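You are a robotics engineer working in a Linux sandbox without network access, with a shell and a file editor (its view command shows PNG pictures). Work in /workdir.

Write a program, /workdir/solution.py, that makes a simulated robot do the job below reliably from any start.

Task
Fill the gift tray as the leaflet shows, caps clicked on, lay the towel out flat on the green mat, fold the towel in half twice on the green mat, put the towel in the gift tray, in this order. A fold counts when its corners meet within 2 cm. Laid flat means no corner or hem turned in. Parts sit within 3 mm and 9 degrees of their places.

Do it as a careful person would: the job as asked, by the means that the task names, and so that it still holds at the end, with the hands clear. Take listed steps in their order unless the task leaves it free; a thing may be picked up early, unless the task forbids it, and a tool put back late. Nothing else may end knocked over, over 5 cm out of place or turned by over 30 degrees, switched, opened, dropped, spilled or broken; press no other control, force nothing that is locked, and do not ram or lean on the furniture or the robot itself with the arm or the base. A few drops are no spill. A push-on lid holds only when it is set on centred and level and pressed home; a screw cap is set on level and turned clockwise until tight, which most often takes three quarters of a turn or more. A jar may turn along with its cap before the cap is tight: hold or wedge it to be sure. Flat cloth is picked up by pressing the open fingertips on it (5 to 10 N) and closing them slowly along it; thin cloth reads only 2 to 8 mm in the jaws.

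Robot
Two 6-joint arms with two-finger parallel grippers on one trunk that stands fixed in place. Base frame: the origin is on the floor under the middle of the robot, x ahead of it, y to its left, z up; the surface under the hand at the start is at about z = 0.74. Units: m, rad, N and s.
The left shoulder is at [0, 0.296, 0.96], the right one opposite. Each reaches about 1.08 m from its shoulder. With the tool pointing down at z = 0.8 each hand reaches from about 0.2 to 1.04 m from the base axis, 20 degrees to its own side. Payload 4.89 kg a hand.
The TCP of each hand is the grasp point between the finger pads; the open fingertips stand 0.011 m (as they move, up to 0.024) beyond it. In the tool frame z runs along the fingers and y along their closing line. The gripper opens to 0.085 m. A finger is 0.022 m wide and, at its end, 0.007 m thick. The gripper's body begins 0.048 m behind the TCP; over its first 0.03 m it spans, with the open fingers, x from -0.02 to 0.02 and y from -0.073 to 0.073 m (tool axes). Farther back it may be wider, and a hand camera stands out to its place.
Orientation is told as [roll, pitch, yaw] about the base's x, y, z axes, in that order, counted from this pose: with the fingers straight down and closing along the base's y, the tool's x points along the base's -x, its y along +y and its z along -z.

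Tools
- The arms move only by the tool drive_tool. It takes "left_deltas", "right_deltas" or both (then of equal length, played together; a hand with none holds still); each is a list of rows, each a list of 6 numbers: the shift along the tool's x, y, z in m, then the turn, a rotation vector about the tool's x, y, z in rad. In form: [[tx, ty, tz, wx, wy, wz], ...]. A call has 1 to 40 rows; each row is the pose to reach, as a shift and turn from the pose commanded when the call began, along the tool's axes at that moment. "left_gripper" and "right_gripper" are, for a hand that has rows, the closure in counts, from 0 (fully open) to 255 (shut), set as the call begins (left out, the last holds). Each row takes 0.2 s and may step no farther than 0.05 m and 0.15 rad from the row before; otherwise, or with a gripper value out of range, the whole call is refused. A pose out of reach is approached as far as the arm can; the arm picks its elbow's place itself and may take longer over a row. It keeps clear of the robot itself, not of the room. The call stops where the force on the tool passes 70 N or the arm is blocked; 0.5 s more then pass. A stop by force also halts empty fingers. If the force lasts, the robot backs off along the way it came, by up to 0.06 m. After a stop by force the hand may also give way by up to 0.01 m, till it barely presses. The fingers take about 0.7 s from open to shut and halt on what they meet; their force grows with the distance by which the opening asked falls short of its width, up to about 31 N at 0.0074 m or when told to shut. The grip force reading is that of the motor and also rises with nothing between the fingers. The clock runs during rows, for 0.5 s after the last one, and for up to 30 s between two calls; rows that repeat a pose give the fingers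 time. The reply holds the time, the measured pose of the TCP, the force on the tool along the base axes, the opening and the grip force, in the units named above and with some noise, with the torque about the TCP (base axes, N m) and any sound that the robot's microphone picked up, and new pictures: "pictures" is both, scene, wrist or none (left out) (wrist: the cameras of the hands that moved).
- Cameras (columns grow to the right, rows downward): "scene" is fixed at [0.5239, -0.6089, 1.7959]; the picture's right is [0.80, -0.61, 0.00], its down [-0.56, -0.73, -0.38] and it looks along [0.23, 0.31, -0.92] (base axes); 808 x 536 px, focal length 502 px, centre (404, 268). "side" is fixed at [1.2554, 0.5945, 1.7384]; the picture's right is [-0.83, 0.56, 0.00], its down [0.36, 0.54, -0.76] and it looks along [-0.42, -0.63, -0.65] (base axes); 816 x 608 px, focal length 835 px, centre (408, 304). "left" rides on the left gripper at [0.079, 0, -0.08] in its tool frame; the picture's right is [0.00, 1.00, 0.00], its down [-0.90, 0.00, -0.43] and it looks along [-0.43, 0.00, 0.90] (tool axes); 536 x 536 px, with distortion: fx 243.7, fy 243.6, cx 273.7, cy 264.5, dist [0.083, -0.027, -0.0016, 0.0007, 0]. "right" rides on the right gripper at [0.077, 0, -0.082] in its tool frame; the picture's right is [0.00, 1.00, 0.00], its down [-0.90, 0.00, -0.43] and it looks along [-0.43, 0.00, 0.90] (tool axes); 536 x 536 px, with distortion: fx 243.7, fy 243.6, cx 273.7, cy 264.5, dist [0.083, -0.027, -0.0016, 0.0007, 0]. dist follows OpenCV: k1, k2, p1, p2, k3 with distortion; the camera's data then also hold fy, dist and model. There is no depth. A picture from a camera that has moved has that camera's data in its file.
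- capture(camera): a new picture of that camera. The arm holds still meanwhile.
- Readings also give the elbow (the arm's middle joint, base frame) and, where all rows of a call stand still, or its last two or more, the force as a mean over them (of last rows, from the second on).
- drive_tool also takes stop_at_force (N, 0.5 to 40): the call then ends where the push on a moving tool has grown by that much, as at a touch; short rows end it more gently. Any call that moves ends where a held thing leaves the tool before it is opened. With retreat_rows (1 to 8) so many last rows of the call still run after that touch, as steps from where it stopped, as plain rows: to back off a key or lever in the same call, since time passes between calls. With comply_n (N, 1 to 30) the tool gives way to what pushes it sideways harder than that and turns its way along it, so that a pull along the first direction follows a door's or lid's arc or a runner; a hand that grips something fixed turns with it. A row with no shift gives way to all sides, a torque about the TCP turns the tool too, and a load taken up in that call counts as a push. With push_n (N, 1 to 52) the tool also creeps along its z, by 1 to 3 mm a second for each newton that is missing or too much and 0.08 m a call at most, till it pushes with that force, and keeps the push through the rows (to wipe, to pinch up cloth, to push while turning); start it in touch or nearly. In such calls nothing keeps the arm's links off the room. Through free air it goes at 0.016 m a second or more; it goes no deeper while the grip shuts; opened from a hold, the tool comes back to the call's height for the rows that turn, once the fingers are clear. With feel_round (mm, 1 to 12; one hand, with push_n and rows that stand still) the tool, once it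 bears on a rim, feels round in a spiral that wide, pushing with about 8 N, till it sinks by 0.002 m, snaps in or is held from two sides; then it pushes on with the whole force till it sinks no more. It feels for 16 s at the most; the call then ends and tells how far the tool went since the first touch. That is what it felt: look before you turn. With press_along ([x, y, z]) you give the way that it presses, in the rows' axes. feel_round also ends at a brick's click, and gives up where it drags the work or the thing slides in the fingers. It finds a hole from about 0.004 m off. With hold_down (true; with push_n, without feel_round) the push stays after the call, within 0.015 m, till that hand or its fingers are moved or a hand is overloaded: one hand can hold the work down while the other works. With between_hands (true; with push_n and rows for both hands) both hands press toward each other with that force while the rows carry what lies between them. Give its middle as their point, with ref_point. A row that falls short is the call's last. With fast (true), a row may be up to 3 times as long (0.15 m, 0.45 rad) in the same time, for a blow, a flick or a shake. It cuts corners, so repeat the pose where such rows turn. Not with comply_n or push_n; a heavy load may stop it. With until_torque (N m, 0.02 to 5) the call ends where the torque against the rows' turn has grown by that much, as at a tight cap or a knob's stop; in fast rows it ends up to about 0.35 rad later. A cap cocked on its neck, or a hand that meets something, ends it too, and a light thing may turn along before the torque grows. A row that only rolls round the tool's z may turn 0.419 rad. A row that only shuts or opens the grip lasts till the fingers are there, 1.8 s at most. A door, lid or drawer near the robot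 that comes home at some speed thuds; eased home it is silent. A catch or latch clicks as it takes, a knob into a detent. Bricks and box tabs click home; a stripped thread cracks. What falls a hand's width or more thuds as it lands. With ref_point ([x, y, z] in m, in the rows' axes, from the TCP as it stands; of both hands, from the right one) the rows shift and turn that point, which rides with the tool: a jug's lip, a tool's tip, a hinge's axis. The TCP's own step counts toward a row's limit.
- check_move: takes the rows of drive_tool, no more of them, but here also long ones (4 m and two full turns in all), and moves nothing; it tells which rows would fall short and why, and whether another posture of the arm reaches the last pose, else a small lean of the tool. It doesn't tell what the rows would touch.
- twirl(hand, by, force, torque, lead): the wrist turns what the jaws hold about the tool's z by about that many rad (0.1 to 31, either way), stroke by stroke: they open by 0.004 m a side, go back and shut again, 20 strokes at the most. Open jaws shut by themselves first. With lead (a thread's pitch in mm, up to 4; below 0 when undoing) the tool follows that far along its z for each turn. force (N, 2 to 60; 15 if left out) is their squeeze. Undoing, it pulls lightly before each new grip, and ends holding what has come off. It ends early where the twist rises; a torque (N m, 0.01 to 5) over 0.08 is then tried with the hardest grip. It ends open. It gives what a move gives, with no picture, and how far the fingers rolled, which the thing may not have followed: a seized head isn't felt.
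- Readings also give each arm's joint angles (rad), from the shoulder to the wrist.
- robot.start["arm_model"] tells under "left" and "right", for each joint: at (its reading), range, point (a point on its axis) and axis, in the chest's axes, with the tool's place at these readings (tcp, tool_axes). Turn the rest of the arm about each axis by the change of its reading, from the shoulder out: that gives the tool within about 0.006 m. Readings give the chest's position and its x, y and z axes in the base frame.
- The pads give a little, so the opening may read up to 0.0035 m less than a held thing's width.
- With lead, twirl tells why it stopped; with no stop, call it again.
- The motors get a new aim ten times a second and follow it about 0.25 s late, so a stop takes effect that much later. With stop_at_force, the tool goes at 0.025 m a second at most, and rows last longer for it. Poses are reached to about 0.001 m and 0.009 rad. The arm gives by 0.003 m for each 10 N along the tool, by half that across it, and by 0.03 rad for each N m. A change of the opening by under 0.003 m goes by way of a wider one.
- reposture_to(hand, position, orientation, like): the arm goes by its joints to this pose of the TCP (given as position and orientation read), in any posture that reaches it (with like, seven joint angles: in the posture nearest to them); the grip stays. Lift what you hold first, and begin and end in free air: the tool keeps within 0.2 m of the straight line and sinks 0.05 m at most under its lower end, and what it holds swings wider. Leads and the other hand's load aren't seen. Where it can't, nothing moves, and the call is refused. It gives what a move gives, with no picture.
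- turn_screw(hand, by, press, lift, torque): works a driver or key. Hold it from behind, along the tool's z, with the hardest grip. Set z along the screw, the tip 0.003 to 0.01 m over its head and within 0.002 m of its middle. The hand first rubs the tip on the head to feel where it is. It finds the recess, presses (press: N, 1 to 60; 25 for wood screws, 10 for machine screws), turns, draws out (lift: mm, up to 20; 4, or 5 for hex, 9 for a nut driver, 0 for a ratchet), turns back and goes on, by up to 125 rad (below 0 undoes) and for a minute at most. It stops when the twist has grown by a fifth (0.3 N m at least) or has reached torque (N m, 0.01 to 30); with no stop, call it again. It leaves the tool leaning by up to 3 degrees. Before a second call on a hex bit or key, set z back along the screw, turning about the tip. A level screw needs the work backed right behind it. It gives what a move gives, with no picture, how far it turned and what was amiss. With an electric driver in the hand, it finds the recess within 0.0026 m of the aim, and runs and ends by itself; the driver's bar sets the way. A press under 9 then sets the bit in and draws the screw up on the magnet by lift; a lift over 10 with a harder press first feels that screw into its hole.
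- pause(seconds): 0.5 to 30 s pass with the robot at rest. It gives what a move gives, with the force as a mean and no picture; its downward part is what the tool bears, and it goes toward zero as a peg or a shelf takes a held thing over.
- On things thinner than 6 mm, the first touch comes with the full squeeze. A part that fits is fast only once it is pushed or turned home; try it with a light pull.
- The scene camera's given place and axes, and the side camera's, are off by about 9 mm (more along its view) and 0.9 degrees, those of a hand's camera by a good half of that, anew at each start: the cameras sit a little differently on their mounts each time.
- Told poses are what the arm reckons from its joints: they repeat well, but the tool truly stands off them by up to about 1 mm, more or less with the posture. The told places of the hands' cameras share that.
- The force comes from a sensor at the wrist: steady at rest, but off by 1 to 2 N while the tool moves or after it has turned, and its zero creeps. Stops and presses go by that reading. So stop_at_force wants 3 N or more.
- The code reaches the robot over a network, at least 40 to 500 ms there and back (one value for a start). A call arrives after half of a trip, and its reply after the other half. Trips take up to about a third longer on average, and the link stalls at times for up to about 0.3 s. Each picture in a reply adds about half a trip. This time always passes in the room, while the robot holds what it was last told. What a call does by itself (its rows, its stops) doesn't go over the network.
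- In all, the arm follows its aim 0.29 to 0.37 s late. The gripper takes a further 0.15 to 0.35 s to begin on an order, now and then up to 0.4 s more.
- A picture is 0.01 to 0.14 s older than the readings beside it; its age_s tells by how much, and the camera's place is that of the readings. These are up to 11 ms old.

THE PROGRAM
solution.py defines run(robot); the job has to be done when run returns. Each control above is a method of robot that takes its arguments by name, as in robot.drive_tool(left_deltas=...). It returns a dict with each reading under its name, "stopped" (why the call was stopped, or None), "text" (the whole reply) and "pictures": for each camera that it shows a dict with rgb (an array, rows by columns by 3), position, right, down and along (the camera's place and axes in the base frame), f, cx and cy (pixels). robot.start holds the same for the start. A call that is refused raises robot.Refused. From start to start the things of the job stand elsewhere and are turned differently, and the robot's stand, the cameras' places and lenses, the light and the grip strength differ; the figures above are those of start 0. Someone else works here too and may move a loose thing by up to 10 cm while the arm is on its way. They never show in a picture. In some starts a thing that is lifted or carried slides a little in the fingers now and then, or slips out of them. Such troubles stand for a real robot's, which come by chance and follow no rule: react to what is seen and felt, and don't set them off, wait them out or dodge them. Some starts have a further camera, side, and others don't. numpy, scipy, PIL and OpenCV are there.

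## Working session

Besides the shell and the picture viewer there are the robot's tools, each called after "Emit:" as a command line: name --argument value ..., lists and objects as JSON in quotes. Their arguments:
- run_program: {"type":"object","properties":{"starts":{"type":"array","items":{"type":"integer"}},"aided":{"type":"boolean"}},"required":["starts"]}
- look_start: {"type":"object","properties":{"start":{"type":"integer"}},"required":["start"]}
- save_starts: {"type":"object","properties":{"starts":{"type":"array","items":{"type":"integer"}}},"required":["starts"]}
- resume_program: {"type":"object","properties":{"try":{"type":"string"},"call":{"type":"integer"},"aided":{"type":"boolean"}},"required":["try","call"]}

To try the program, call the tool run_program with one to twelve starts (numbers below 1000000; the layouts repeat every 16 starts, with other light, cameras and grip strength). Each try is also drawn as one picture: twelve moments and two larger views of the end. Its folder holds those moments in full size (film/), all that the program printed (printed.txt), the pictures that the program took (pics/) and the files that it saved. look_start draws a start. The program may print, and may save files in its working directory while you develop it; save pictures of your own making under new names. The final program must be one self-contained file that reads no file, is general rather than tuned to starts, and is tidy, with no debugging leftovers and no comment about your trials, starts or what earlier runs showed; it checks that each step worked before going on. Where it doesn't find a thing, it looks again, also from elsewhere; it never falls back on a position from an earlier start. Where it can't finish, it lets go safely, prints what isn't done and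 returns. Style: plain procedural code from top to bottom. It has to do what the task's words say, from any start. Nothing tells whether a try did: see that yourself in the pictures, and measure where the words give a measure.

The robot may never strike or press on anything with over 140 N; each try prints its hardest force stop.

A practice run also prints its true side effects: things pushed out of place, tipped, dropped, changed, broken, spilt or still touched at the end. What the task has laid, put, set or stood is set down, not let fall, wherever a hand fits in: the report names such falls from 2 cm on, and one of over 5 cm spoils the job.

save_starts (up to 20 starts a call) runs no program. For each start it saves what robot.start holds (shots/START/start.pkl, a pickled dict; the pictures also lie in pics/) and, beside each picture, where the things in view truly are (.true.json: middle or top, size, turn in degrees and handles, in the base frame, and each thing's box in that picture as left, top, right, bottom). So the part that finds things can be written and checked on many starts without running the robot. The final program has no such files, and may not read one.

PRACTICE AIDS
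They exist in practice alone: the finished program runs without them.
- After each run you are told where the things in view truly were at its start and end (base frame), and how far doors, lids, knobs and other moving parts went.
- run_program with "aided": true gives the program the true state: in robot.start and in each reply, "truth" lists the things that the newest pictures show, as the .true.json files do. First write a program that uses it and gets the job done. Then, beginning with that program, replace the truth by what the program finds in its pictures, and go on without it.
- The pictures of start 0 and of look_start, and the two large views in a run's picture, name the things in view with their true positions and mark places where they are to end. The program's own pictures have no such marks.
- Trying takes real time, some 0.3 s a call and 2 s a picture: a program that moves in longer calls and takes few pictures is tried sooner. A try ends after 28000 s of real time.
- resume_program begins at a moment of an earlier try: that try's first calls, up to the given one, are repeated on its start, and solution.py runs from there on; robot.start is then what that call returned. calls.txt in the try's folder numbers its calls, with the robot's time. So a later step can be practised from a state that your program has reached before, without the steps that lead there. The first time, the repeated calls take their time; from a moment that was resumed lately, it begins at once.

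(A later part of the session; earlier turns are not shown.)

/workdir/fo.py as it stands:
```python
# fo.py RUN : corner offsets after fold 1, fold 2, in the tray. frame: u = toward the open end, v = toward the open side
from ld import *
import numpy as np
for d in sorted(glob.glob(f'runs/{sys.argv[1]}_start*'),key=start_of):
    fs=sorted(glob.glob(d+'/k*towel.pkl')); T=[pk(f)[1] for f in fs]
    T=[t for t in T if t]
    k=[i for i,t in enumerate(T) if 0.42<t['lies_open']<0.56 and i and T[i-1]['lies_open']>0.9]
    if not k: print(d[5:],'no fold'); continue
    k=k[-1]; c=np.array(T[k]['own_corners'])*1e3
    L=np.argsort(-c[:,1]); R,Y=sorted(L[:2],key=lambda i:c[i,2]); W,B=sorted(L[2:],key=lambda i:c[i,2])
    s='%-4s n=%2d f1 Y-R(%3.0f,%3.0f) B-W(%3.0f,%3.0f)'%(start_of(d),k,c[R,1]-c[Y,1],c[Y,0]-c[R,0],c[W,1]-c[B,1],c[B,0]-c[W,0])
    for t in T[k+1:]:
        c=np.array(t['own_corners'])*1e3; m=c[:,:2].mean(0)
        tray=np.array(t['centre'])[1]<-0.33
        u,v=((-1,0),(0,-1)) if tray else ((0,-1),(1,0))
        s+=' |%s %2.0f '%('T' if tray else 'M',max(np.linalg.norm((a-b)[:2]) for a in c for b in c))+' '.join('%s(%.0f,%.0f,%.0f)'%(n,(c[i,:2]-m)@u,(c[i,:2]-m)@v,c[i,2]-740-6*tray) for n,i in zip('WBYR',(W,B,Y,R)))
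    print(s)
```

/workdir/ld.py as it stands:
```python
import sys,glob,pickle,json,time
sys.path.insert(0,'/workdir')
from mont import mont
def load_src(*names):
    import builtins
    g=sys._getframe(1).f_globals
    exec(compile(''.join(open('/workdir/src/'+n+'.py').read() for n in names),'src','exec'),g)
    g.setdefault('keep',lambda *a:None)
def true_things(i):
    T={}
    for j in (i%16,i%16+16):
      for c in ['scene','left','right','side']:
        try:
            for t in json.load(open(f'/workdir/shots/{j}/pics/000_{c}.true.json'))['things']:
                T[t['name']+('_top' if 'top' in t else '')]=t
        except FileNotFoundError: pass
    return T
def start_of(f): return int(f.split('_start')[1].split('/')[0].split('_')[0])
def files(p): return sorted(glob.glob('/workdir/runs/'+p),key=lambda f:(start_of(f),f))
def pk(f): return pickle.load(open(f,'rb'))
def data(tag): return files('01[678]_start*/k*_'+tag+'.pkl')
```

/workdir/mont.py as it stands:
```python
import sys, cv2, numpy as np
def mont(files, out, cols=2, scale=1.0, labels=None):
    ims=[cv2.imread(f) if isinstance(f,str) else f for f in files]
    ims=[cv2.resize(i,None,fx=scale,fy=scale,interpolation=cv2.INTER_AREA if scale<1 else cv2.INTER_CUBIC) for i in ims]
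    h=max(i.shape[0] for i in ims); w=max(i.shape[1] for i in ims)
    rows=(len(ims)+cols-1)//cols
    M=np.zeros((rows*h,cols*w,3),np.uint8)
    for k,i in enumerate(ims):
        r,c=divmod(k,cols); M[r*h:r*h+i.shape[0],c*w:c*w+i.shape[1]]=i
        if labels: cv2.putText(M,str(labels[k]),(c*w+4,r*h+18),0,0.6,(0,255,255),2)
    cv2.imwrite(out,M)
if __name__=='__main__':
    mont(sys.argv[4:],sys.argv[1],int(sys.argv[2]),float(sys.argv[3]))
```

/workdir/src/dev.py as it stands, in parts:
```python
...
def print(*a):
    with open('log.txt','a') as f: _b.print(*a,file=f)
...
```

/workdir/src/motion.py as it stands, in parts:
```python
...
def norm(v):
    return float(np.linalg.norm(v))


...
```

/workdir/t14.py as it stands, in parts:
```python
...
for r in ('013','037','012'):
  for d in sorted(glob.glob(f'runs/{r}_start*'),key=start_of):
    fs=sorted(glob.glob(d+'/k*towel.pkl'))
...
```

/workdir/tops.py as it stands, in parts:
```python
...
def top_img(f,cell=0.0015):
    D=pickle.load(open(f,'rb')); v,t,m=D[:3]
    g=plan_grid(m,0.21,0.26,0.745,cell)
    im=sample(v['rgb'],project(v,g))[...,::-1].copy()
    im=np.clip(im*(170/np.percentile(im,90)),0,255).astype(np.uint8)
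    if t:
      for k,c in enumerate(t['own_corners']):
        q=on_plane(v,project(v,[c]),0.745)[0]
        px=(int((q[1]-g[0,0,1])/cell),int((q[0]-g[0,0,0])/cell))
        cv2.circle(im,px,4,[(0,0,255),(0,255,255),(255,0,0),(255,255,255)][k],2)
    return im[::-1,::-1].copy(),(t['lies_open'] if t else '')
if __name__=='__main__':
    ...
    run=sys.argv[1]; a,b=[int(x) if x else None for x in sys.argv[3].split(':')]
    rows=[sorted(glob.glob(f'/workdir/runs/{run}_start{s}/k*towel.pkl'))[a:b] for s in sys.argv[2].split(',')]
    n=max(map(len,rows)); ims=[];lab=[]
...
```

Emit:
run_program --starts '[0,1,2,3,4,5,7,8,10,12,14,15]' --aided true

```text
start 0: the program ran to its end; ended at 353 s after 118 calls; force stops 0; side effects: none; picture: runs/039_start0/film.png
truly, at the start (base frame, m): cork insert middle [0.847, -0.646, 0.767], turned 107.0 degrees; mist bottle middle [0.756, -0.546, 0.791], turned 159.0 degrees; balm tin middle [0.651, -0.702, 0.756], turned 46.0 degrees; gift case middle [1.01, -0.596, 0.749], turned -92.0 degrees; gift card middle [0.654, -0.639, 0.777], turned -176.0 degrees; mist cap middle [0.584, -0.561, 0.751], turned -78.0 degrees; balm lid middle [0.684, -0.562, 0.757], turned 59.0 degrees; towel middle [0.761, -0.026, 0.76], its own corners [[0.688, -0.082, 0.77], [0.635, -0.018, 0.743], [0.684, -0.01, 0.757], [0.85, -0.112, 0.75]], 28% lying open; green mat top [0.775, -0.04, 0.74], turned 90.0 degrees; gift tray top [0.753, -0.395, 0.746], turned -90.0 degrees; gift tray middle [0.785, -0.395, 0.752], turned -90.0 degrees; gift board middle [0.799, -0.595, 0.75], turned -176.0 degrees
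truly, at the end (base frame, m): cork insert middle [0.847, -0.646, 0.767], turned 107.0 degrees; mist bottle middle [0.756, -0.546, 0.791], turned 159.0 degrees; balm tin middle [0.651, -0.702, 0.756], turned 46.0 degrees; gift case middle [1.01, -0.596, 0.749], turned -92.0 degrees; gift card middle [0.654, -0.639, 0.777], turned -176.0 degrees; mist cap middle [0.584, -0.561, 0.751], turned -78.0 degrees; balm lid middle [0.684, -0.562, 0.757], turned 59.0 degrees; towel middle [0.759, -0.319, 0.759], its own corners [[0.851, -0.467, 0.749], [0.678, -0.459, 0.754], [0.607, -0.249, 0.749], [0.625, -0.252, 0.743]], 43% lying open; green mat top [0.775, -0.04, 0.74], turned 90.0 degrees; gift tray top [0.753, -0.395, 0.746], turned -90.0 degrees; gift tray middle [0.785, -0.395, 0.752], turned -90.0 degrees; gift board middle [0.799, -0.595, 0.75], turned -176.0 degrees; gift leaflet middle [1.079, -0.253, 0.873], turned -90.0 degrees

start 1: the program ran to its end; ended at 407 s after 138 calls; force stops 0; side effects: none; picture: runs/039_start1/film.png
truly, at the start (base frame, m): cork insert middle [0.854, -0.766, 0.764], turned 122.0 degrees; mist bottle middle [0.686, -0.744, 0.78], turned -60.0 degrees; balm tin middle [0.899, -0.581, 0.767], turned 97.0 degrees; gift case middle [0.995, -0.568, 0.749], turned -15.0 degrees; gift card middle [0.637, -0.685, 0.777], turned -180.0 degrees; mist cap middle [0.591, -0.591, 0.751], turned -101.0 degrees; balm lid middle [0.83, -0.616, 0.757], turned -142.0 degrees; towel middle [0.741, -0.078, 0.76], its own corners [[0.652, -0.103, 0.772], [0.629, -0.022, 0.743], [0.679, -0.021, 0.751], [0.788, -0.197, 0.755]], 28% lying open; green mat top [0.775, -0.09, 0.74], turned 90.0 degrees; gift tray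 top [0.753, -0.445, 0.746], turned -90.0 degrees
truly, at the end (base frame, m): cork insert middle [0.854, -0.766, 0.764], turned 122.0 degrees; mist bottle middle [0.686, -0.744, 0.78], turned -60.0 degrees; balm tin middle [0.899, -0.581, 0.767], turned 97.0 degrees; gift case middle [0.995, -0.568, 0.749], turned -15.0 degrees; gift card middle [0.637, -0.685, 0.777], turned -180.0 degrees; mist cap middle [0.591, -0.591, 0.751], turned -101.0 degrees; balm lid middle [0.83, -0.616, 0.757], turned -142.0 degrees; towel middle [0.648, -0.183, 0.752], its own corners [[0.553, -0.251, 0.76], [0.549, -0.249, 0.753], [0.552, -0.252, 0.748], [0.567, -0.255, 0.744]], 25% lying open; green mat top [0.775, -0.09, 0.74], turned 90.0 degrees; gift tray top [0.753, -0.445, 0.746], turned -90.0 degrees; gift tray middle [0.785, -0.445, 0.752], turned -90.0 degrees; gift board middle [0.785, -0.65, 0.75], turned -180.0 degrees; gift leaflet middle [1.07, -0.32, 0.873], turned -90.0 degrees

start 2: the program ran to its end; ended at 294 s after 105 calls; force stops 0; side effects: none; picture: runs/039_start2/film.png
truly, at the start (base frame, m): cork insert middle [0.85, -0.686, 0.767], turned -180.0 degrees; mist bottle middle [0.678, -0.644, 0.791], turned -76.0 degrees; balm tin middle [0.79, -0.623, 0.767], turned 26.0 degrees; gift case middle [0.97, -0.621, 0.755], turned 176.0 degrees; gift card middle [0.637, -0.685, 0.777], turned -180.0 degrees; mist cap middle [0.613, -0.74, 0.751], turned 151.0 degrees; balm lid middle [0.728, -0.783, 0.746], turned 163.0 degrees; towel middle [0.742, -0.054, 0.761], its own corners [[0.653, -0.069, 0.771], [0.639, 0.015, 0.743], [0.703, 0.036, 0.782], [0.768, -0.171, 0.752]], 26% lying open; green mat top [0.775,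 -0.09, 0.74], turned 90.0 degrees; gift tray top [0.753, -0.445, 0.746], turned -90.0 degrees; gift board middle [0.785, -0.65, 0.75], turned -180.0 degrees
truly, at the end (base frame, m): cork insert middle [0.85, -0.686, 0.767], turned -180.0 degrees; mist bottle middle [0.678, -0.644, 0.791], turned -76.0 degrees; balm tin middle [0.79, -0.623, 0.767], turned 26.0 degrees; gift case middle [0.97, -0.621, 0.755], turned 176.0 degrees; gift card middle [0.637, -0.685, 0.777], turned -180.0 degrees; mist cap middle [0.613, -0.74, 0.751], turned 151.0 degrees; balm lid middle [0.728, -0.783, 0.746], turned 163.0 degrees; towel middle [0.655, -0.18, 0.752], its own corners [[0.557, -0.241, 0.761], [0.547, -0.247, 0.751], [0.565, -0.251, 0.748], [0.58, -0.255, 0.744]], 26% lying open; green mat top [0.775, -0.09, 0.74], turned 90.0 degrees; gift tray top [0.753, -0.445, 0.746], turned -90.0 degrees; gift tray middle [0.785, -0.445, 0.752], turned -90.0 degrees; gift board middle [0.785, -0.65, 0.75], turned -180.0 degrees; gift leaflet middle [1.087, -0.347, 0.873], turned -88.0 degrees

start 3: the program ran to its end; ended at 501 s after 162 calls; force stops 0; side effects: none; picture: runs/039_start3/film.png
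truly, at the start (base frame, m): cork insert middle [0.807, -0.712, 0.767], turned -178.0 degrees; mist bottle middle [0.599, -0.689, 0.78], turned -178.0 degrees; balm tin middle [0.794, -0.605, 0.767], turned -1.0 degrees; gift case middle [0.953, -0.647, 0.76], turned 152.0 degrees; gift card middle [0.637, -0.685, 0.777], turned -180.0 degrees; mist cap middle [0.631, -0.764, 0.751], turned 67.0 degrees; balm lid middle [0.771, -0.827, 0.746], turned -163.0 degrees; towel middle [0.765, -0.078, 0.76], its own corners [[0.669, -0.087, 0.769], [0.657, -0.01, 0.743], [0.71, -0.02, 0.754], [0.807, -0.193, 0.744]], 28% lying open; gift tray top [0.753, -0.445, 0.746], turned -90.0 degrees
truly, at the end (base frame, m): cork insert middle [0.807, -0.712, 0.767], turned -178.0 degrees; mist bottle middle [0.599, -0.689, 0.78], turned -178.0 degrees; balm tin middle [0.794, -0.605, 0.767], turned -1.0 degrees; gift case middle [0.953, -0.647, 0.76], turned 152.0 degrees; gift card middle [0.637, -0.685, 0.777], turned -180.0 degrees; mist cap middle [0.631, -0.764, 0.751], turned 67.0 degrees; balm lid middle [0.771, -0.827, 0.746], turned -163.0 degrees; towel middle [0.65, -0.178, 0.752], its own corners [[0.561, -0.243, 0.763], [0.551, -0.252, 0.756], [0.556, -0.251, 0.741], [0.562, -0.233, 0.742]], 27% lying open; green mat top [0.775, -0.09, 0.74], turned 90.0 degrees; gift tray top [0.753, -0.445, 0.746], turned -90.0 degrees; gift tray middle [0.785, -0.445, 0.752], turned -90.0 degrees; gift board middle [0.785, -0.65, 0.75], turned -180.0 degrees; gift leaflet middle [1.089, -0.376, 0.873], turned -92.0 degrees

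start 4: the program ran to its end; ended at 460 s after 154 calls; force stops 0; side effects: none; picture: runs/039_start4/film.png
truly, at the start (base frame, m): cork insert middle [0.773, -0.73, 0.756], turned -167.0 degrees; mist bottle middle [1.022, -0.528, 0.78], turned 139.0 degrees; balm tin middle [1.025, -0.635, 0.756], turned 166.0 degrees; gift case middle [0.95, -0.643, 0.76], turned 103.0 degrees; gift card middle [0.687, -0.635, 0.777], turned -180.0 degrees; mist cap middle [0.633, -0.587, 0.753], turned -98.0 degrees; balm lid middle [0.82, -0.616, 0.757], turned 121.0 degrees; towel middle [0.832, 0.036, 0.761], its own corners [[0.734, -0.079, 0.744], [0.711, 0.072, 0.743], [0.769, 0.104, 0.781], [0.9, -0.063, 0.743]], 29% lying open; green mat top [0.825, -0.04, 0.74], turned 90.0 degrees; gift tray top [0.803, -0.395, 0.746], turned -90.0 degrees
truly, at the end (base frame, m): cork insert middle [0.773, -0.73, 0.756], turned -167.0 degrees; mist bottle middle [1.022, -0.528, 0.78], turned 139.0 degrees; balm tin middle [1.025, -0.635, 0.756], turned 166.0 degrees; gift case middle [0.95, -0.643, 0.76], turned 103.0 degrees; gift card middle [0.687, -0.635, 0.777], turned -180.0 degrees; mist cap middle [0.633, -0.587, 0.753], turned -98.0 degrees; balm lid middle [0.82, -0.616, 0.757], turned 121.0 degrees; towel middle [0.826, -0.39, 0.762], its own corners [[0.732, -0.466, 0.749], [0.868, -0.462, 0.766], [0.738, -0.45, 0.761], [0.719, -0.461, 0.756]], 25% lying open; green mat top [0.825, -0.04, 0.74], turned 90.0 degrees; gift tray top [0.803, -0.395, 0.746], turned -90.0 degrees; gift tray middle [0.835, -0.395, 0.752], turned -90.0 degrees; gift board middle [0.835, -0.6, 0.75], turned -180.0 degrees; gift leaflet middle [1.136,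 -0.277, 0.873], turned -93.0 degrees

start 5: the program ran to its end; ended at 308 s after 105 calls; force stops 0; side effects: none; picture: runs/039_start5/film.png
truly, at the start (base frame, m): cork insert middle [0.9, -0.686, 0.767], turned -180.0 degrees; mist bottle middle [0.725, -0.69, 0.791], turned -33.0 degrees; balm tin middle [0.855, -0.754, 0.756], turned 28.0 degrees; gift case middle [1.038, -0.652, 0.749], turned 125.0 degrees; gift card middle [0.687, -0.685, 0.777], turned -180.0 degrees; mist cap middle [0.772, -0.621, 0.762], turned -159.0 degrees; balm lid middle [0.833, -0.587, 0.757], turned 171.0 degrees; towel middle [0.845, -0.15, 0.761], its own corners [[0.759, -0.184, 0.771], [0.726, -0.11, 0.743], [0.779, -0.092, 0.772], [0.89, -0.255, 0.751]], 27% lying open; green mat top [0.825, -0.09, 0.74], turned 90.0 degrees; gift tray top [0.803, -0.445, 0.746], turned -90.0 degrees
truly, at the end (base frame, m): cork insert middle [0.9, -0.686, 0.767], turned -180.0 degrees; mist bottle middle [0.725, -0.69, 0.791], turned -33.0 degrees; balm tin middle [0.855, -0.754, 0.756], turned 28.0 degrees; gift case middle [1.038, -0.652, 0.749], turned 125.0 degrees; gift card middle [0.687, -0.685, 0.777], turned -180.0 degrees; mist cap middle [0.772, -0.621, 0.762], turned -159.0 degrees; balm lid middle [0.833, -0.587, 0.757], turned 171.0 degrees; towel middle [0.829, -0.451, 0.765], its own corners [[0.886, -0.544, 0.771], [0.717, -0.505, 0.768], [0.707, -0.486, 0.758], [0.715, -0.505, 0.75]], 26% lying open; green mat top [0.825, -0.09, 0.74], turned 90.0 degrees; gift tray top [0.803, -0.445, 0.746], turned -90.0 degrees; gift tray middle [0.835, -0.445, 0.752], turned -90.0 degrees; gift leaflet middle [1.127, -0.381, 0.873],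 turned -88.0 degrees; gift board middle [0.835, -0.65, 0.75], turned -180.0 degrees

start 7: the program ran to its end; ended at 316 s after 111 calls; force stops 0; side effects: none; picture: runs/039_start7/film.png
truly, at the start (base frame, m): cork insert middle [0.895, -0.677, 0.767], turned -1.0 degrees; mist bottle middle [0.594, -0.63, 0.78], turned -131.0 degrees; balm tin middle [0.59, -0.694, 0.756], turned -3.0 degrees; gift case middle [0.827, -0.753, 0.749], turned -89.0 degrees; gift card middle [0.637, -0.685, 0.777], turned -180.0 degrees; mist cap middle [0.924, -0.588, 0.762], turned -155.0 degrees; balm lid middle [0.754, -0.78, 0.746], turned 58.0 degrees; towel middle [0.804, -0.105, 0.76], its own corners [[0.706, -0.102, 0.77], [0.714, -0.018, 0.743], [0.761, -0.036, 0.752], [0.811, -0.228, 0.75]], 27% lying open; green mat top [0.775, -0.09, 0.74], turned 90.0 degrees; gift tray top [0.753, -0.445, 0.746], turned -90.0 degrees
truly, at the end (base frame, m): cork insert middle [0.895, -0.677, 0.767], turned -1.0 degrees; mist bottle middle [0.594, -0.63, 0.78], turned -131.0 degrees; balm tin middle [0.59, -0.694, 0.756], turned -3.0 degrees; gift case middle [0.827, -0.753, 0.749], turned -89.0 degrees; gift card middle [0.637, -0.685, 0.777], turned -180.0 degrees; mist cap middle [0.924, -0.588, 0.762], turned -155.0 degrees; balm lid middle [0.754, -0.78, 0.746], turned 58.0 degrees; towel middle [0.653, -0.18, 0.752], its own corners [[0.561, -0.241, 0.766], [0.55, -0.252, 0.755], [0.56, -0.252, 0.748], [0.573, -0.246, 0.743]], 27% lying open; green mat top [0.775, -0.09, 0.74], turned 90.0 degrees; gift tray top [0.753, -0.445, 0.746], turned -90.0 degrees; gift tray middle [0.785, -0.445, 0.752], turned -90.0 degrees; gift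 board middle [0.785, -0.65, 0.75], turned -180.0 degrees; gift leaflet middle [1.079, -0.369, 0.873], turned -88.0 degrees

start 8: the program ran to its end; ended at 393 s after 129 calls; force stops 0; side effects: none; picture: runs/039_start8/film.png
truly, at the start (base frame, m): cork insert middle [0.884, -0.691, 0.767], turned 16.0 degrees; mist bottle middle [0.676, -0.675, 0.791], turned -57.0 degrees; balm tin middle [0.75, -0.76, 0.756], turned 64.0 degrees; gift case middle [1.002, -0.601, 0.749], turned 20.0 degrees; gift card middle [0.637, -0.685, 0.777], turned 180.0 degrees; mist cap middle [0.657, -0.581, 0.762], turned 98.0 degrees; balm lid middle [0.735, -0.655, 0.757], turned 29.0 degrees; towel middle [0.779, -0.147, 0.76], its own corners [[0.7, -0.186, 0.771], [0.658, -0.116, 0.743], [0.708, -0.107, 0.753], [0.841, -0.254, 0.752]], 26% lying open; green mat top [0.775, -0.09, 0.74], turned 90.0 degrees; gift tray top [0.753, -0.445, 0.746], turned -90.0 degrees
truly, at the end (base frame, m): cork insert middle [0.884, -0.691, 0.767], turned 16.0 degrees; mist bottle middle [0.676, -0.675, 0.791], turned -57.0 degrees; balm tin middle [0.75, -0.76, 0.756], turned 64.0 degrees; gift case middle [1.002, -0.601, 0.749], turned 20.0 degrees; gift card middle [0.637, -0.685, 0.777], turned 180.0 degrees; mist cap middle [0.657, -0.581, 0.762], turned 98.0 degrees; balm lid middle [0.735, -0.655, 0.757], turned 29.0 degrees; towel middle [0.68, -0.168, 0.753], its own corners [[0.715, -0.268, 0.743], [0.545, -0.196, 0.755], [0.578, -0.231, 0.749], [0.589, -0.237, 0.745]], 30% lying open; green mat top [0.775, -0.09, 0.74], turned 90.0 degrees; gift tray top [0.753, -0.445, 0.746], turned -90.0 degrees; gift tray middle [0.785, -0.445,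 0.752], turned -90.0 degrees; gift board middle [0.785, -0.65, 0.75], turned 180.0 degrees; gift leaflet middle [1.071, -0.322, 0.873], turned -89.0 degrees

start 10: the program ran to its end; ended at 445 s after 150 calls; force stops 0; side effects: none; picture: runs/039_start10/film.png
truly, at the start (base frame, m): cork insert middle [1.028, -0.635, 0.764], turned 72.0 degrees; mist bottle middle [0.796, -0.668, 0.791], turned 2.0 degrees; balm tin middle [0.875, -0.735, 0.756], turned 180.0 degrees; gift case middle [0.913, -0.553, 0.76], turned 47.0 degrees; gift card middle [0.69, -0.642, 0.777], turned -177.0 degrees; mist cap middle [0.727, -0.725, 0.751], turned -121.0 degrees; balm lid middle [0.748, -0.575, 0.757], turned -92.0 degrees; towel middle [0.851, 0.026, 0.759], its own corners [[0.759, 0.039, 0.769], [0.76, 0.113, 0.743], [0.807, 0.098, 0.753], [0.85, -0.099, 0.75]], 27% lying open; green mat top [0.825, -0.04, 0.74], turned 90.0 degrees; gift tray top [0.803, -0.395, 0.746], turned -90.0 degrees
truly, at the end (base frame, m): cork insert middle [1.028, -0.635, 0.764], turned 72.0 degrees; mist bottle middle [0.796, -0.668, 0.791], turned 2.0 degrees; balm tin middle [0.875, -0.735, 0.756], turned 180.0 degrees; gift case middle [0.913, -0.553, 0.76], turned 47.0 degrees; gift card middle [0.69, -0.642, 0.777], turned -177.0 degrees; mist cap middle [0.727, -0.725, 0.751], turned -121.0 degrees; balm lid middle [0.748, -0.575, 0.757], turned -92.0 degrees; towel middle [0.808, -0.398, 0.761], its own corners [[0.731, -0.462, 0.768], [0.713, -0.451, 0.768], [0.718, -0.465, 0.755], [0.724, -0.466, 0.749]], 26% lying open; green mat top [0.825, -0.04, 0.74], turned 90.0 degrees; gift tray top [0.803, -0.395, 0.746], turned -90.0 degrees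; gift tray middle [0.835, -0.395, 0.752], turned -90.0 degrees; gift board middle [0.836, -0.6, 0.75], turned -177.0 degrees; gift leaflet middle [1.134, -0.308, 0.873], turned -92.0 degrees

start 12: the program ran to its end; ended at 471 s after 156 calls; force stops 0; side effects: none; picture: runs/039_start12/film.png
truly, at the start (base frame, m): cork insert middle [0.897, -0.692, 0.767], turned 168.0 degrees; mist bottle middle [0.953, -0.593, 0.791], turned -60.0 degrees; balm tin middle [0.841, -0.773, 0.756], turned -22.0 degrees; gift case middle [0.779, -0.779, 0.749], turned -108.0 degrees; gift card middle [0.637, -0.685, 0.777], turned -180.0 degrees; mist cap middle [0.583, -0.65, 0.751], turned 123.0 degrees; balm lid middle [0.736, -0.646, 0.757], turned 133.0 degrees; towel middle [0.731, -0.05, 0.76], its own corners [[0.658, -0.105, 0.77], [0.605, -0.041, 0.743], [0.653, -0.031, 0.754], [0.817, -0.142, 0.752]], 28% lying open; green mat top [0.775, -0.09, 0.74], turned 90.0 degrees; gift tray top [0.753, -0.445, 0.746], turned -90.0 degrees; gift board middle [0.785, -0.65, 0.75], turned -180.0 degrees; gift tray middle [0.785, -0.445, 0.752], turned -90.0 degrees
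truly, at the end (base frame, m): cork insert middle [0.897, -0.692, 0.767], turned 168.0 degrees; mist bottle middle [0.953, -0.593, 0.791], turned -60.0 degrees; balm tin middle [0.841, -0.773, 0.756], turned -22.0 degrees; gift case middle [0.779, -0.779, 0.749], turned -108.0 degrees; gift card middle [0.637, -0.685, 0.777], turned -180.0 degrees; mist cap middle [0.583, -0.65, 0.751], turned 123.0 degrees; balm lid middle [0.736, -0.646, 0.757], turned 133.0 degrees; towel middle [0.649, -0.181, 0.752], its own corners [[0.55, -0.25, 0.747], [0.563, -0.247, 0.743], [0.556, -0.241, 0.762], [0.546, -0.252, 0.757]], 27% lying open; green mat top [0.775, -0.09, 0.74], turned 90.0 degrees; gift tray top [0.753, -0.445, 0.746], turned -90.0 degrees; gift tray middle [0.785, -0.445, 0.752], turned -90.0 degrees; gift board middle [0.785, -0.65, 0.75], turned -180.0 degrees; gift leaflet middle [1.084, -0.305, 0.873], turned -89.0 degrees

start 14: the program ran to its end; ended at 317 s after 111 calls; force stops 0; side effects: none; picture: runs/039_start14/film.png
truly, at the start (base frame, m): cork insert middle [0.824, -0.72, 0.767], turned 36.0 degrees; mist bottle middle [0.662, -0.747, 0.78], turned -76.0 degrees; balm tin middle [1.003, -0.718, 0.767], turned 43.0 degrees; gift case middle [0.885, -0.604, 0.76], turned -33.0 degrees; gift card middle [0.687, -0.685, 0.777], turned -180.0 degrees; mist cap middle [0.749, -0.588, 0.762], turned -127.0 degrees; balm lid middle [0.64, -0.607, 0.746], turned -93.0 degrees; towel middle [0.786, -0.083, 0.761], its own corners [[0.685, -0.064, 0.763], [0.703, 0.014, 0.743], [0.753, -0.01, 0.753], [0.781, -0.212, 0.748]], 27% lying open; green mat top [0.825, -0.09, 0.74], turned 90.0 degrees; gift tray top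 [0.803, -0.445, 0.746], turned -90.0 degrees; gift tray middle [0.835, -0.445, 0.752], turned -90.0 degrees; gift board middle [0.835, -0.65, 0.75], turned -180.0 degrees
truly, at the end (base frame, m): cork insert middle [0.824, -0.72, 0.767], turned 36.0 degrees; mist bottle middle [0.662, -0.747, 0.78], turned -76.0 degrees; balm tin middle [1.003, -0.718, 0.767], turned 43.0 degrees; gift case middle [0.885, -0.604, 0.76], turned -33.0 degrees; gift card middle [0.687, -0.685, 0.777], turned -180.0 degrees; mist cap middle [0.749, -0.588, 0.762], turned -127.0 degrees; balm lid middle [0.64, -0.607, 0.746], turned -93.0 degrees; towel middle [0.809, -0.446, 0.76], its own corners [[0.728, -0.504, 0.772], [0.719, -0.505, 0.765], [0.711, -0.514, 0.753], [0.73, -0.52, 0.75]], 26% lying open; green mat top [0.825, -0.09, 0.74], turned 90.0 degrees; gift tray top [0.803, -0.445, 0.746], turned -90.0 degrees; gift tray middle [0.835, -0.445, 0.752], turned -90.0 degrees; gift board middle [0.835, -0.65, 0.75], turned -180.0 degrees; gift leaflet middle [1.135, -0.336, 0.873], turned -88.0 degrees

start 15: the program ran to its end; ended at 316 s after 111 calls; force stops 0; side effects: none; picture: runs/039_start15/film.png
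truly, at the start (base frame, m): cork insert middle [0.853, -0.739, 0.766], turned 128.0 degrees; mist bottle middle [0.719, -0.77, 0.78], turned 57.0 degrees; balm tin middle [0.594, -0.75, 0.756], turned -97.0 degrees; gift case middle [0.794, -0.595, 0.76], turned -93.0 degrees; gift card middle [0.637, -0.685, 0.777], turned -180.0 degrees; mist cap middle [0.583, -0.609, 0.753], turned 101.0 degrees; balm lid middle [0.732, -0.622, 0.757], turned -115.0 degrees; towel middle [0.818, -0.09, 0.759], its own corners [[0.726, -0.09, 0.772], [0.72, -0.01, 0.743], [0.774, -0.032, 0.757], [0.823, -0.211, 0.754]], 28% lying open; green mat top [0.775, -0.09, 0.74], turned 90.0 degrees; gift tray top [0.753, -0.445, 0.746], turned -90.0 degrees; gift board middle [0.785, -0.65, 0.75], turned -180.0 degrees; gift tray middle [0.785, -0.445, 0.752], turned -90.0 degrees
truly, at the end (base frame, m): cork insert middle [0.853, -0.739, 0.766], turned 128.0 degrees; mist bottle middle [0.719, -0.77, 0.78], turned 57.0 degrees; balm tin middle [0.594, -0.75, 0.756], turned -97.0 degrees; gift case middle [0.794, -0.595, 0.76], turned -93.0 degrees; gift card middle [0.637, -0.685, 0.777], turned -180.0 degrees; mist cap middle [0.583, -0.609, 0.753], turned 101.0 degrees; balm lid middle [0.732, -0.622, 0.757], turned -115.0 degrees; towel middle [0.652, -0.18, 0.753], its own corners [[0.557, -0.252, 0.759], [0.545, -0.225, 0.752], [0.566, -0.255, 0.75], [0.569, -0.26, 0.745]], 27% lying open; green mat top [0.775, -0.09, 0.74], turned 90.0 degrees; gift tray top [0.753, -0.445, 0.746], turned -90.0 degrees; gift tray middle [0.785, -0.445, 0.752], turned -90.0 degrees; gift board middle [0.785, -0.65, 0.75], turned -180.0 degrees; gift leaflet middle [1.07, -0.32, 0.873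], turned -90.0 degrees
```

```bash
cd /workdir; python fo.py 039; for s in 0 1 2 3 4 5 7 8 10 12 14 15; do echo "== $s: $(grep -a 'ATTEMPT\|SLIP\|  W \|GIVEUP\|^edge\|trailing\|taut' runs/039_start$s/log.txt | cut -c1-62 | sed 's/ t=.*//; s/trailing \[[^]]*\]/tr/; s/  */ /g' | tr '\n' ';')"; done; grep -a -A8 EDGE runs/039_start2/log.txt | cut -c1-330
```

```text
0    n= 5 f1 Y-R( 15, 10) B-W( 15, -5) |M 74 W(-4,0,3) B(10,-5,4) Y(34,5,7) R(-40,0,35) |M 73 W(-0,4,3) B(-3,-12,3) Y(8,-32,4) R(-4,40,36) |M 327 W(-105,-65,3) B(-108,-83,9) Y(102,-12,14) R(110,161,9)
1    n= 7 f1 Y-R( 13, -4) B-W( 14, -5) |M 18 W(-10,4,4) B(4,0,9) Y(6,-4,14) R(2,0,21) |M 19 W(3,12,4) B(0,-3,8) Y(-3,-6,13) R(-1,-2,20) |M 19 W(3,12,4) B(0,-3,8) Y(-3,-6,13) R(-1,-2,20)
2    n= 5 f1 Y-R( 13,  6) B-W( 13, -6) |M 33 W(-16,8,4) B(-2,3,8) Y(14,-5,11) R(4,-7,22) |M 34 W(6,18,4) B(2,3,8) Y(-2,-15,11) R(-8,-5,21) |M 34 W(6,18,4) B(2,3,8) Y(-2,-15,11) R(-8,-5,21)
3    n= 9 f1 Y-R(  8, 10) B-W( 10, 15) |M 21 W(-6,-10,3) B(3,6,3) Y(8,6,17) R(-5,-0,22) |M 22 W(-12,4,2) B(6,-2,1) Y(7,-6,16) R(-2,4,23) |M 22 W(-12,4,2) B(6,-2,1) Y(7,-6,16) R(-2,4,23)
4    n= 9 f1 Y-R(  8, 14) B-W(  5, 14) |M 19 W(-4,-7,3) B(2,8,4) Y(9,3,17) R(-8,-5,21) |M 19 W(-6,3,3) B(9,0,4) Y(5,-9,17) R(-7,6,21) |T 149 W(-104,2,20) B(32,6,3) Y(45,1,10) R(26,-10,15)
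5    n= 5 f1 Y-R( 19,  9) B-W( 17,-21) |M 26 W(-5,4,4) B(9,-14,10) Y(6,6,19) R(-11,4,24) |M 26 W(4,7,4) B(-13,-11,9) Y(6,-6,17) R(3,10,23) |T 188 W(41,-5,4) B(49,-24,12) Y(39,-5,22) R(-130,34,25)
7    n= 5 f1 Y-R( 13, 15) B-W( 14,  3) |M 23 W(-12,0,3) B(2,3,8) Y(12,3,14) R(-2,-7,27) |M 24 W(-2,12,3) B(4,-1,8) Y(4,-11,15) R(-7,0,26) |M 24 W(-2,12,3) B(4,-1,8) Y(4,-11,15) R(-7,0,26)
8    n= 7 f1 Y-R(  9,-20) B-W( 10, -6) |M 188 W(19,1,5) B(29,-4,9) Y(58,-44,15) R(-106,47,3) |M 185 W(4,-18,5) B(-2,-29,9) Y(-37,-62,15) R(35,108,3) |M 185 W(4,-18,5) B(-2,-29,9) Y(-37,-62,15) R(35,108,3)
10   n= 8 f1 Y-R( 11,-15) B-W( 11, -3) |M 23 W(-4,6,3) B(4,4,9) Y(8,-12,23) R(-10,2,27) |M 24 W(6,4,3) B(4,-4,9) Y(-12,-10,23) R(2,10,27) |T 21 W(-2,5,3) B(4,4,9) Y(8,-10,22) R(-10,1,22)
12   n=10 f1 Y-R( 15,  8) B-W( 13,  2) |M 17 W(-10,0,3) B(4,2,8) Y(8,4,18) R(-2,-7,22) |M 18 W(-0,9,3) B(2,-4,7) Y(4,-8,17) R(-6,2,22) |M 18 W(-0,9,3) B(2,-4,7) Y(4,-8,17) R(-6,2,22)
14   n= 5 f1 Y-R( 17, -8) B-W( 16,-10) |M 21 W(-9,11,4) B(8,2,5) Y(3,-6,21) R(-3,-8,27) |M 21 W(10,10,4) B(3,-7,4) Y(-6,-4,20) R(-8,1,26) |T 20 W(-8,9,4) B(11,3,7) Y(3,-6,19) R(-6,-7,26)
15   n= 5 f1 Y-R(  5,-27) B-W(  2, -4) |M 41 W(-7,12,5) B(-5,8,10) Y(10,-25,12) R(2,4,19) |M 42 W(12,10,5) B(7,7,10) Y(-23,-14,12) R(4,-2,19) |M 42 W(12,10,5) B(7,7,10) Y(-23,-14,12) R(4,-2,19)
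== 0: ATTEMPT 0 open; tr 0.448 1.62 0.32; W True [-0.075 0.102 0.003] 0.41;[taut 0.339];edge -0.20499999999999996;
== 1: ATTEMPT 0 open; tr 0.438 1.57 0.23; W True [-0.076 0.104 0.003] 0.31;[taut 0.341];ATTEMPT 1 again;[taut 0.358];edge -0.20499999999999996;
== 2: ATTEMPT 0 open; tr 0.442 1.66 0.29; W True [-0.075 0.105 0.003] 0.3;[taut 0.339];edge -0.20499999999999996;
== 3: ATTEMPT 0 open; tr 0.425 1.57 0.26; tr 0.409 1.23 1.03; tr 0.443 1.61 0.31; W True [-0.077 0.105 0.003] 0.28;[taut 0.338];ATTEMPT 1 again;[taut 0.362];edge -0.20499999999999996;
== 4: ATTEMPT 0 open; tr 0.447 1.48 0.47; W False [-0.061 0.084 0.003] 0.2; tr 0.451 1.6 0.24; W True [-0.087 0.097 0.003] 0.45;[taut 0.339];ATTEMPT 1 again;[taut 0.356];edge -0.20499999999999996;
== 5: ATTEMPT 0 open; tr 0.447 1.59 0.15; W True [-0.071 0.101 0.003] 0.14;[taut 0.343];edge -0.20449999999999996;
== 7: ATTEMPT 0 open; tr 0.448 1.59 0.18; W True [-0.072 0.103 0.003] 0.31;[taut 0.337];edge -0.20499999999999996;
== 8: ATTEMPT 0 open; tr 0.296 1.61 0.36; tr 0.355 1.56 0.2; tr 0.457 1.6 0.25; W True [-0.089 0.096 0.003] 0.33;[taut 0.339];edge -0.20549999999999996;
== 10: ATTEMPT 0 open; tr 0.372 1.55 0.47; tr 0.445 1.61 0.25; W False [-0.087 0.094 0.003] 0.49; tr 0.43 1.55 0.3; W True [-0.079 0.078 0.003] 0.46;[taut 0.310];edge -0.20549999999999996;
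== 12: ATTEMPT 0 open; tr 0.086 2.34 0.92; tr 0.335 1.78 0.52; tr 0.395 1.64 0.26; tr 0.407 1.65 0.26;SLIP no corner was caught;ATTEMPT 1 open; tr 0.444 0.71 1.56; W True [-0.09 0.088 0.003] 0.4;[taut 0.362];edge -0.20449999999999996;
== 14: ATTEMPT 0 open; tr 0.449 1.67 0.35; W True [-0.075 0.108 0.003] 0.19;[taut 0.338];edge -0.20499999999999996;
== 15: ATTEMPT 0 open; tr 0.448 1.66 0.64; W True [-0.071 0.098 0.003] 0.28;[taut 0.335];edge -0.20499999999999996;
[EDGE] t=261.2 real=711 stop= | l [0.4205, 0.4187, 1.0593] o=0.0348 F=[1.2, 0.9, 1.0] | r [0.7015, -0.1893, 0.9836] o=0.0852 F=[-0.9, -0.7, -0.7]  
[before] t=265.8 real=716 stop= | r [0.4937, -0.1894, 0.8412] o=0.0504 F=[-1.7, -0.6, -2.1]  right hand out of reach, approached as far as the arm can: row 19 (row 19: joint 4 at its end (1 is at the shoulder); short by 0.041 m and 0.0 rad)
[gripped] t=270.5 real=721 stop= | r [0.5119, -0.1884, 0.8122] o=0.0 F=[-0.1, -0.5, -0.2]  
[lifted] t=274.9 real=726 stop= | r [0.7257, -0.1911, 1.0296] o=0.0 F=[-1.5, 0.4, 1.0]  
   towel [[0.557, -0.241, 0.761], [0.547, -0.247, 0.751], [0.565, -0.251, 0.748], [0.58, -0.255, 0.744]] 0.26
[laid] t=286.2 real=739 stop= | r [0.6768, -0.4559, 0.7888] o=0.0 F=[-0.3, 0.2, 0.5]  
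[left] t=290.6 real=743 stop= | r [0.6344, -0.4557, 0.8666] o=0.03 F=[-0.3, 0.5, -0.3]  
   towel [[0.557, -0.241, 0.761], [0.547, -0.247, 0.751], [0.565, -0.251, 0.748], [0.58, -0.255, 0.744]] 0.26
```

```bash
cd /workdir && cat > t16.py <<'EOF'
from ld import *
import numpy as np,re
for r in sys.argv[1].split(','):
  for d in sorted(glob.glob(f'runs/{r}_start*'),key=start_of):
    fs=sorted(glob.glob(d+'/k*towel.pkl')); T=[pk(f)[1] for f in fs]
    k=[i for i,t in enumerate(T) if t and 0.42<t['lies_open']<0.56 and i and T[i-1] and T[i-1]['lies_open']>0.9]
    if not k: continue
    k=k[-1]; f=np.array(T[k-1]['own_corners'])*1e3; c=np.array(T[k]['own_corners'])*1e3
    m=f.mean(0); idx=[np.argmax((f-m)@[a,b,0]) for a,b in ((1,1),(-1,1),(-1,-1),(1,-1))]
    f=f[idx]; c=c[idx]
    al=(f[0]+f[1]-f[2]-f[3]); al/=np.linalg.norm(al); ac=np.cross(al,[0,0,1])
    log=open(d+'/log.txt').read(); log=log[log.index('[FLAT]'):log.index('[FOLD1]')]
    o=re.findall(r'\[pinched\].*? o=([0-9.]+) F=(\[[^\]]*\])',log)
    print(r,'%2d'%start_of(d),'flat shear L %4.0f R %4.0f'%((f[1]-f[0])@al,(f[2]-f[3])@al),'w %.0f %.0f'%((f[0]-f[1])@ac,(f[3]-f[2])@ac),'| fold u L %4.0f R %4.0f'%((c[1]-c[0])[1],(c[2]-c[3])[1]),' v L %4.0f R %4.0f'%((c[0]-c[1])[0],(c[3]-c[2])[0]),' '.join(a+b for a,b in o))
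EOF
python t16.py 013,037,039; python - <<'EOF'
from ld import *
import tops,numpy as np
ims=[];lab=[]
for s in (0,4,5,8,15,2):
    fs=sorted(glob.glob(f'runs/039_start{s}/k*towel.pkl'))[-5:]
    for f in fs: ims.append(tops.top_img(f)[0]); lab.append(f'{s} '+f[-14:-10])
mont(ims,'v/a.png',10,0.52,lab)
EOF
```

```text
Traceback (most recent call last):
  File "/workdir/t16.py", line 12, in <module>
    log=open(d+'/log.txt').read(); log=log[log.index('[FLAT]'):log.index('[FOLD1]')]
                                           ~~~~~~~~~^^^^^^^^^^
ValueError: substring not found
```

View /workdir/v/a.png

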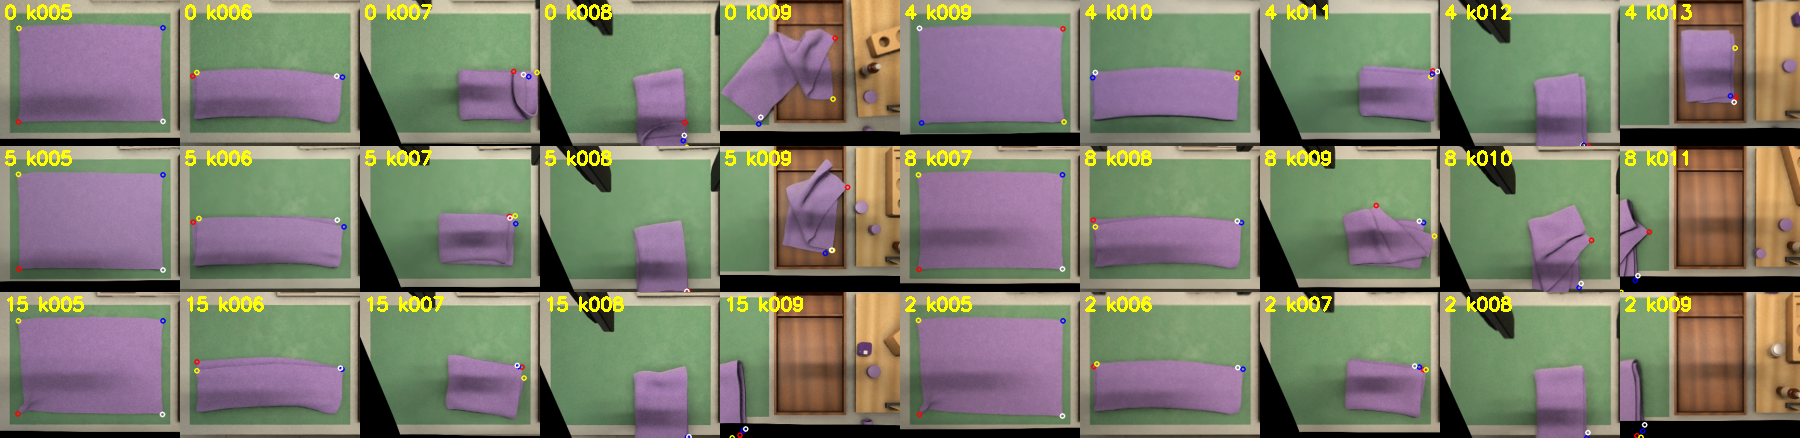

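```bash
cd /workdir && python t16.py 037,039; for s in 0 4 5 8 10 14; do echo == $s; sed -n '/FOLD1/,$p' runs/039_start$s/log.txt | grep -a "pinched\|folded\|gripped\|lifted\|swept" | sed 's/t=[0-9.]* real=[0-9]* //; s/stop=.*|//' | tr '\n' ' ' | cut -c1-520; echo; done
```

```text
037  0 flat shear L   -2 R   -3 w 274 267 | fold u L    4 R    3  v L    8 R    6 0.0053[0.3, -1.0, 6.9] 0.0048[-0.3, 0.8, 6.8]
037  1 flat shear L   -4 R   -1 w 273 275 | fold u L    3 R    3  v L    4 R    7 0.0044[-0.6, 0.6, 7.3] 0.0044[-0.4, -0.7, 6.1]
037  2 flat shear L   -5 R   -4 w 276 271 | fold u L   12 R   10  v L    5 R   -7 0.0048[-0.4, 0.7, 6.6] 0.006[0.4, 1.4, 7.3]
037  3 flat shear L  -12 R   -2 w 267 272 | fold u L    7 R    7  v L   12 R    7 0.0084[-1.2, 0.2, 7.0] 0.0065[1.6, -0.3, 6.6]
037  4 flat shear L   -1 R    3 w 270 272 | fold u L    6 R    6  v L    4 R    4 0.0049[0.1, -0.5, 7.2] 0.0046[-0.6, 2.0, 7.3]
037  5 flat shear L  -11 R    2 w 269 275 | fold u L    4 R    4  v L    5 R    7 0.0081[-1.8, 0.7, 7.5] 0.0048[-0.9, 0.2, 7.3]
037  6 flat shear L   -5 R   -3 w 272 270 | fold u L    7 R    5  v L    8 R    8 0.0049[-1.0, 0.9, 6.7] 0.0052[-1.3, 0.0, 7.6]
037  7 flat shear L   -3 R   -2 w 268 272 | fold u L    5 R    3  v L    6 R   13 0.004[-0.3, 0.3, 7.5] 0.004[0.0, -0.6, 6.9]
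037  8 flat shear L   -0 R   -0 w 266 277 | fold u L    1 R    3  v L    3 R   13 0.0044[-1.4, 0.5, 7.4] 0.0044[1.3, 1.7, 5.7]
037 12 flat shear L   -2 R    3 w 271 273 | fold u L    3 R    3  v L    1 R    8 0.006[0.1, 0.8, 5.8] 0.006[-1.1, 0.0, 8.5]
037 14 flat shear L   -8 R   -1 w 265 277 | fold u L    6 R    5  v L    6 R   12 0.0048[1.5, 0.0, 6.6] 0.0045[-0.8, 1.7, 7.1]
039  0 flat shear L   -0 R   -0 w 272 270 | fold u L   15 R   15  v L   10 R   -5 0.0053[-2.1, -0.1, 7.1] 0.0064[0.5, 0.0, 7.4]
039  1 flat shear L   -6 R   -3 w 276 272 | fold u L   13 R   14  v L   -4 R   -5 0.0057[0.4, -1.4, 7.4] 0.0047[2.1, -0.2, 7.8]
039  2 flat shear L  -13 R   -1 w 268 276 | fold u L   13 R   13  v L    6 R   -6 0.0056[-0.1, 0.3, 7.5] 0.0076[-0.9, 2.0, 8.4]
039  3 flat shear L   -6 R   -2 w 272 274 | fold u L    8 R   10  v L   10 R   15 0.0053[0.4, 0.3, 6.0] 0.0046[0.5, 1.7, 7.4]
039  4 flat shear L   -7 R   -1 w 275 270 | fold u L    8 R    5  v L   14 R   14 0.0053[-0.8, 0.1, 7.3] 0.0049[0.3, 1.2, 6.3]
039  5 flat shear L   -5 R   -3 w 273 275 | fold u L   19 R   17  v L    9 R  -21 0.0048[1.0, 1.0, 7.2] 0.0072[-0.4, -0.4, 7.1]
039  7 flat shear L   -4 R   -4 w 272 275 | fold u L   13 R   14  v L   15 R    3 0.0048[1.0, 0.2, 7.8] 0.0044[1.5, 1.2, 6.6]
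039  8 flat shear L   -3 R   -1 w 274 273 | fold u L    9 R   10  v L  -20 R   -6 0.0051[1.1, 0.3, 7.4] 0.0068[1.5, 1.5, 7.0]
039 10 flat shear L   -2 R   -2 w 273 263 | fold u L   11 R   11  v L  -15 R   -3 0.0076[1.0, 0.5, 6.0] 0.005[0.6, 0.0, 7.6]
039 12 flat shear L    1 R    5 w 275 272 | fold u L   15 R   13  v L    8 R    2 0.006[-0.7, -0.2, 6.8] 0.0084[1.3, 2.2, 7.8]
039 14 flat shear L   -1 R    2 w 272 274 | fold u L   17 R   16  v L   -8 R  -10 0.0045[1.5, 0.1, 8.0] 0.0045[0.4, 0.9, 7.0]
039 15 flat shear L   -9 R   -1 w 265 270 | fold u L    5 R    2  v L  -27 R   -4 0.0064[-0.2, -0.4, 7.0] 0.0048[0.9, -0.9, 7.1]
== 0
[pinched]  r [0.7033, 0.1506, 0.77] o=0.0064 F=[0.3, -1.2, 6.4]   [pinched]  r [0.7042, 0.1508, 0.7701] o=0.0081 F=[-0.1, 2.1, 6.8]   [folded]  r [0.7046, -0.1975, 0.7791] o=0.0073 F=[0.5, -0.6, 1.8]   [swept]  r [0.704, -0.2542, 0.7837] o=0.0353 F=[0.4, 0.8, 1.3]   [gripped]  r [0.54, -0.1479, 0.7485] o=0.0028 F=[0.4, -0.4, 2.0]   [lifted]  r [0.7244, -0.1477, 1.0252] o=0.0025 F=[-0.5, -1.4, -2.1]   

== 4
[pinched]  r [0.7636, 0.1479, 0.7699] o=0.0084 F=[0.2, 1.3, 6.6]   [folded]  r [0.7637, -0.1847, 0.7831] o=0.0084 F=[-0.6, -0.2, 1.7]   [swept]  r [0.7641, -0.2397, 0.7843] o=0.0357 F=[0.9, 0.0, 1.2]   [gripped]  r [0.5892, -0.1439, 0.7504] o=0.0077 F=[1.0, -0.3, 6.2]   [lifted]  r [0.7748, -0.1434, 1.0243] o=0.0059 F=[0.4, 1.5, -4.2]   

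== 5
[pinched]  r [0.7535, 0.1018, 0.7701] o=0.0068 F=[1.3, -0.7, 7.5]   [folded]  r [0.7647, -0.228, 0.7831] o=0.0056 F=[0.1, -0.4, 0.5]   [swept]  r [0.7648, -0.2856, 0.7838] o=0.0348 F=[-0.5, 0.8, -0.6]   [gripped]  r [0.5924, -0.1988, 0.7518] o=0.0064 F=[0.3, -0.4, 2.1]   [lifted]  r [0.7777, -0.1977, 1.0285] o=0.0064 F=[-1.5, 2.0, 1.2]   

== 8
[pinched]  r [0.712, 0.0998, 0.7694] o=0.008 F=[0.9, -1.3, 6.7]   [folded]  r [0.7082, -0.2415, 0.773] o=0.0036 F=[-0.4, -0.4, 1.9]   [swept]  r [0.7066, -0.2986, 0.7828] o=0.0348 F=[2.6, 0.4, -2.0]   [gripped]  r [0.5059, -0.1961, 0.8311] o=0.0 F=[0.2, 0.3, 0.4]   [lifted]  r [0.7255, -0.1996, 1.0299] o=0.0 F=[0.4, -2.8, -0.5]   

== 10
[pinched]  r [0.7631, 0.1543, 0.7714] o=0.0079 F=[-0.8, 1.1, 7.2]   [folded]  r [0.7587, -0.1935, 0.7801] o=0.0069 F=[0.2, 0.8, 1.2]   [swept]  r [0.7557, -0.2492, 0.7837] o=0.0347 F=[1.8, -0.5, -0.2]   [gripped]  r [0.5931, -0.1388, 0.7523] o=0.0092 F=[0.3, -0.1, 4.4]   [lifted]  r [0.776, -0.1392, 1.0288] o=0.0089 F=[2.6, 0.4, -0.2]   

== 14
[pinched]  r [0.755, 0.1044, 0.7701] o=0.0064 F=[1.1, -0.4, 6.9]   [folded]  r [0.7529, -0.2438, 0.7827] o=0.0064 F=[-0.2, 0.0, 1.7]   [swept]  r [0.7532, -0.3016, 0.784] o=0.0353 F=[0.2, 0.2, -0.5]   [gripped]  r [0.5921, -0.1932, 0.7525] o=0.0084 F=[0.5, 0.5, 3.7]   [lifted]  r [0.7758, -0.1919, 1.0293] o=0.0081 F=[-0.4, -2.0, 0.0]   
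```

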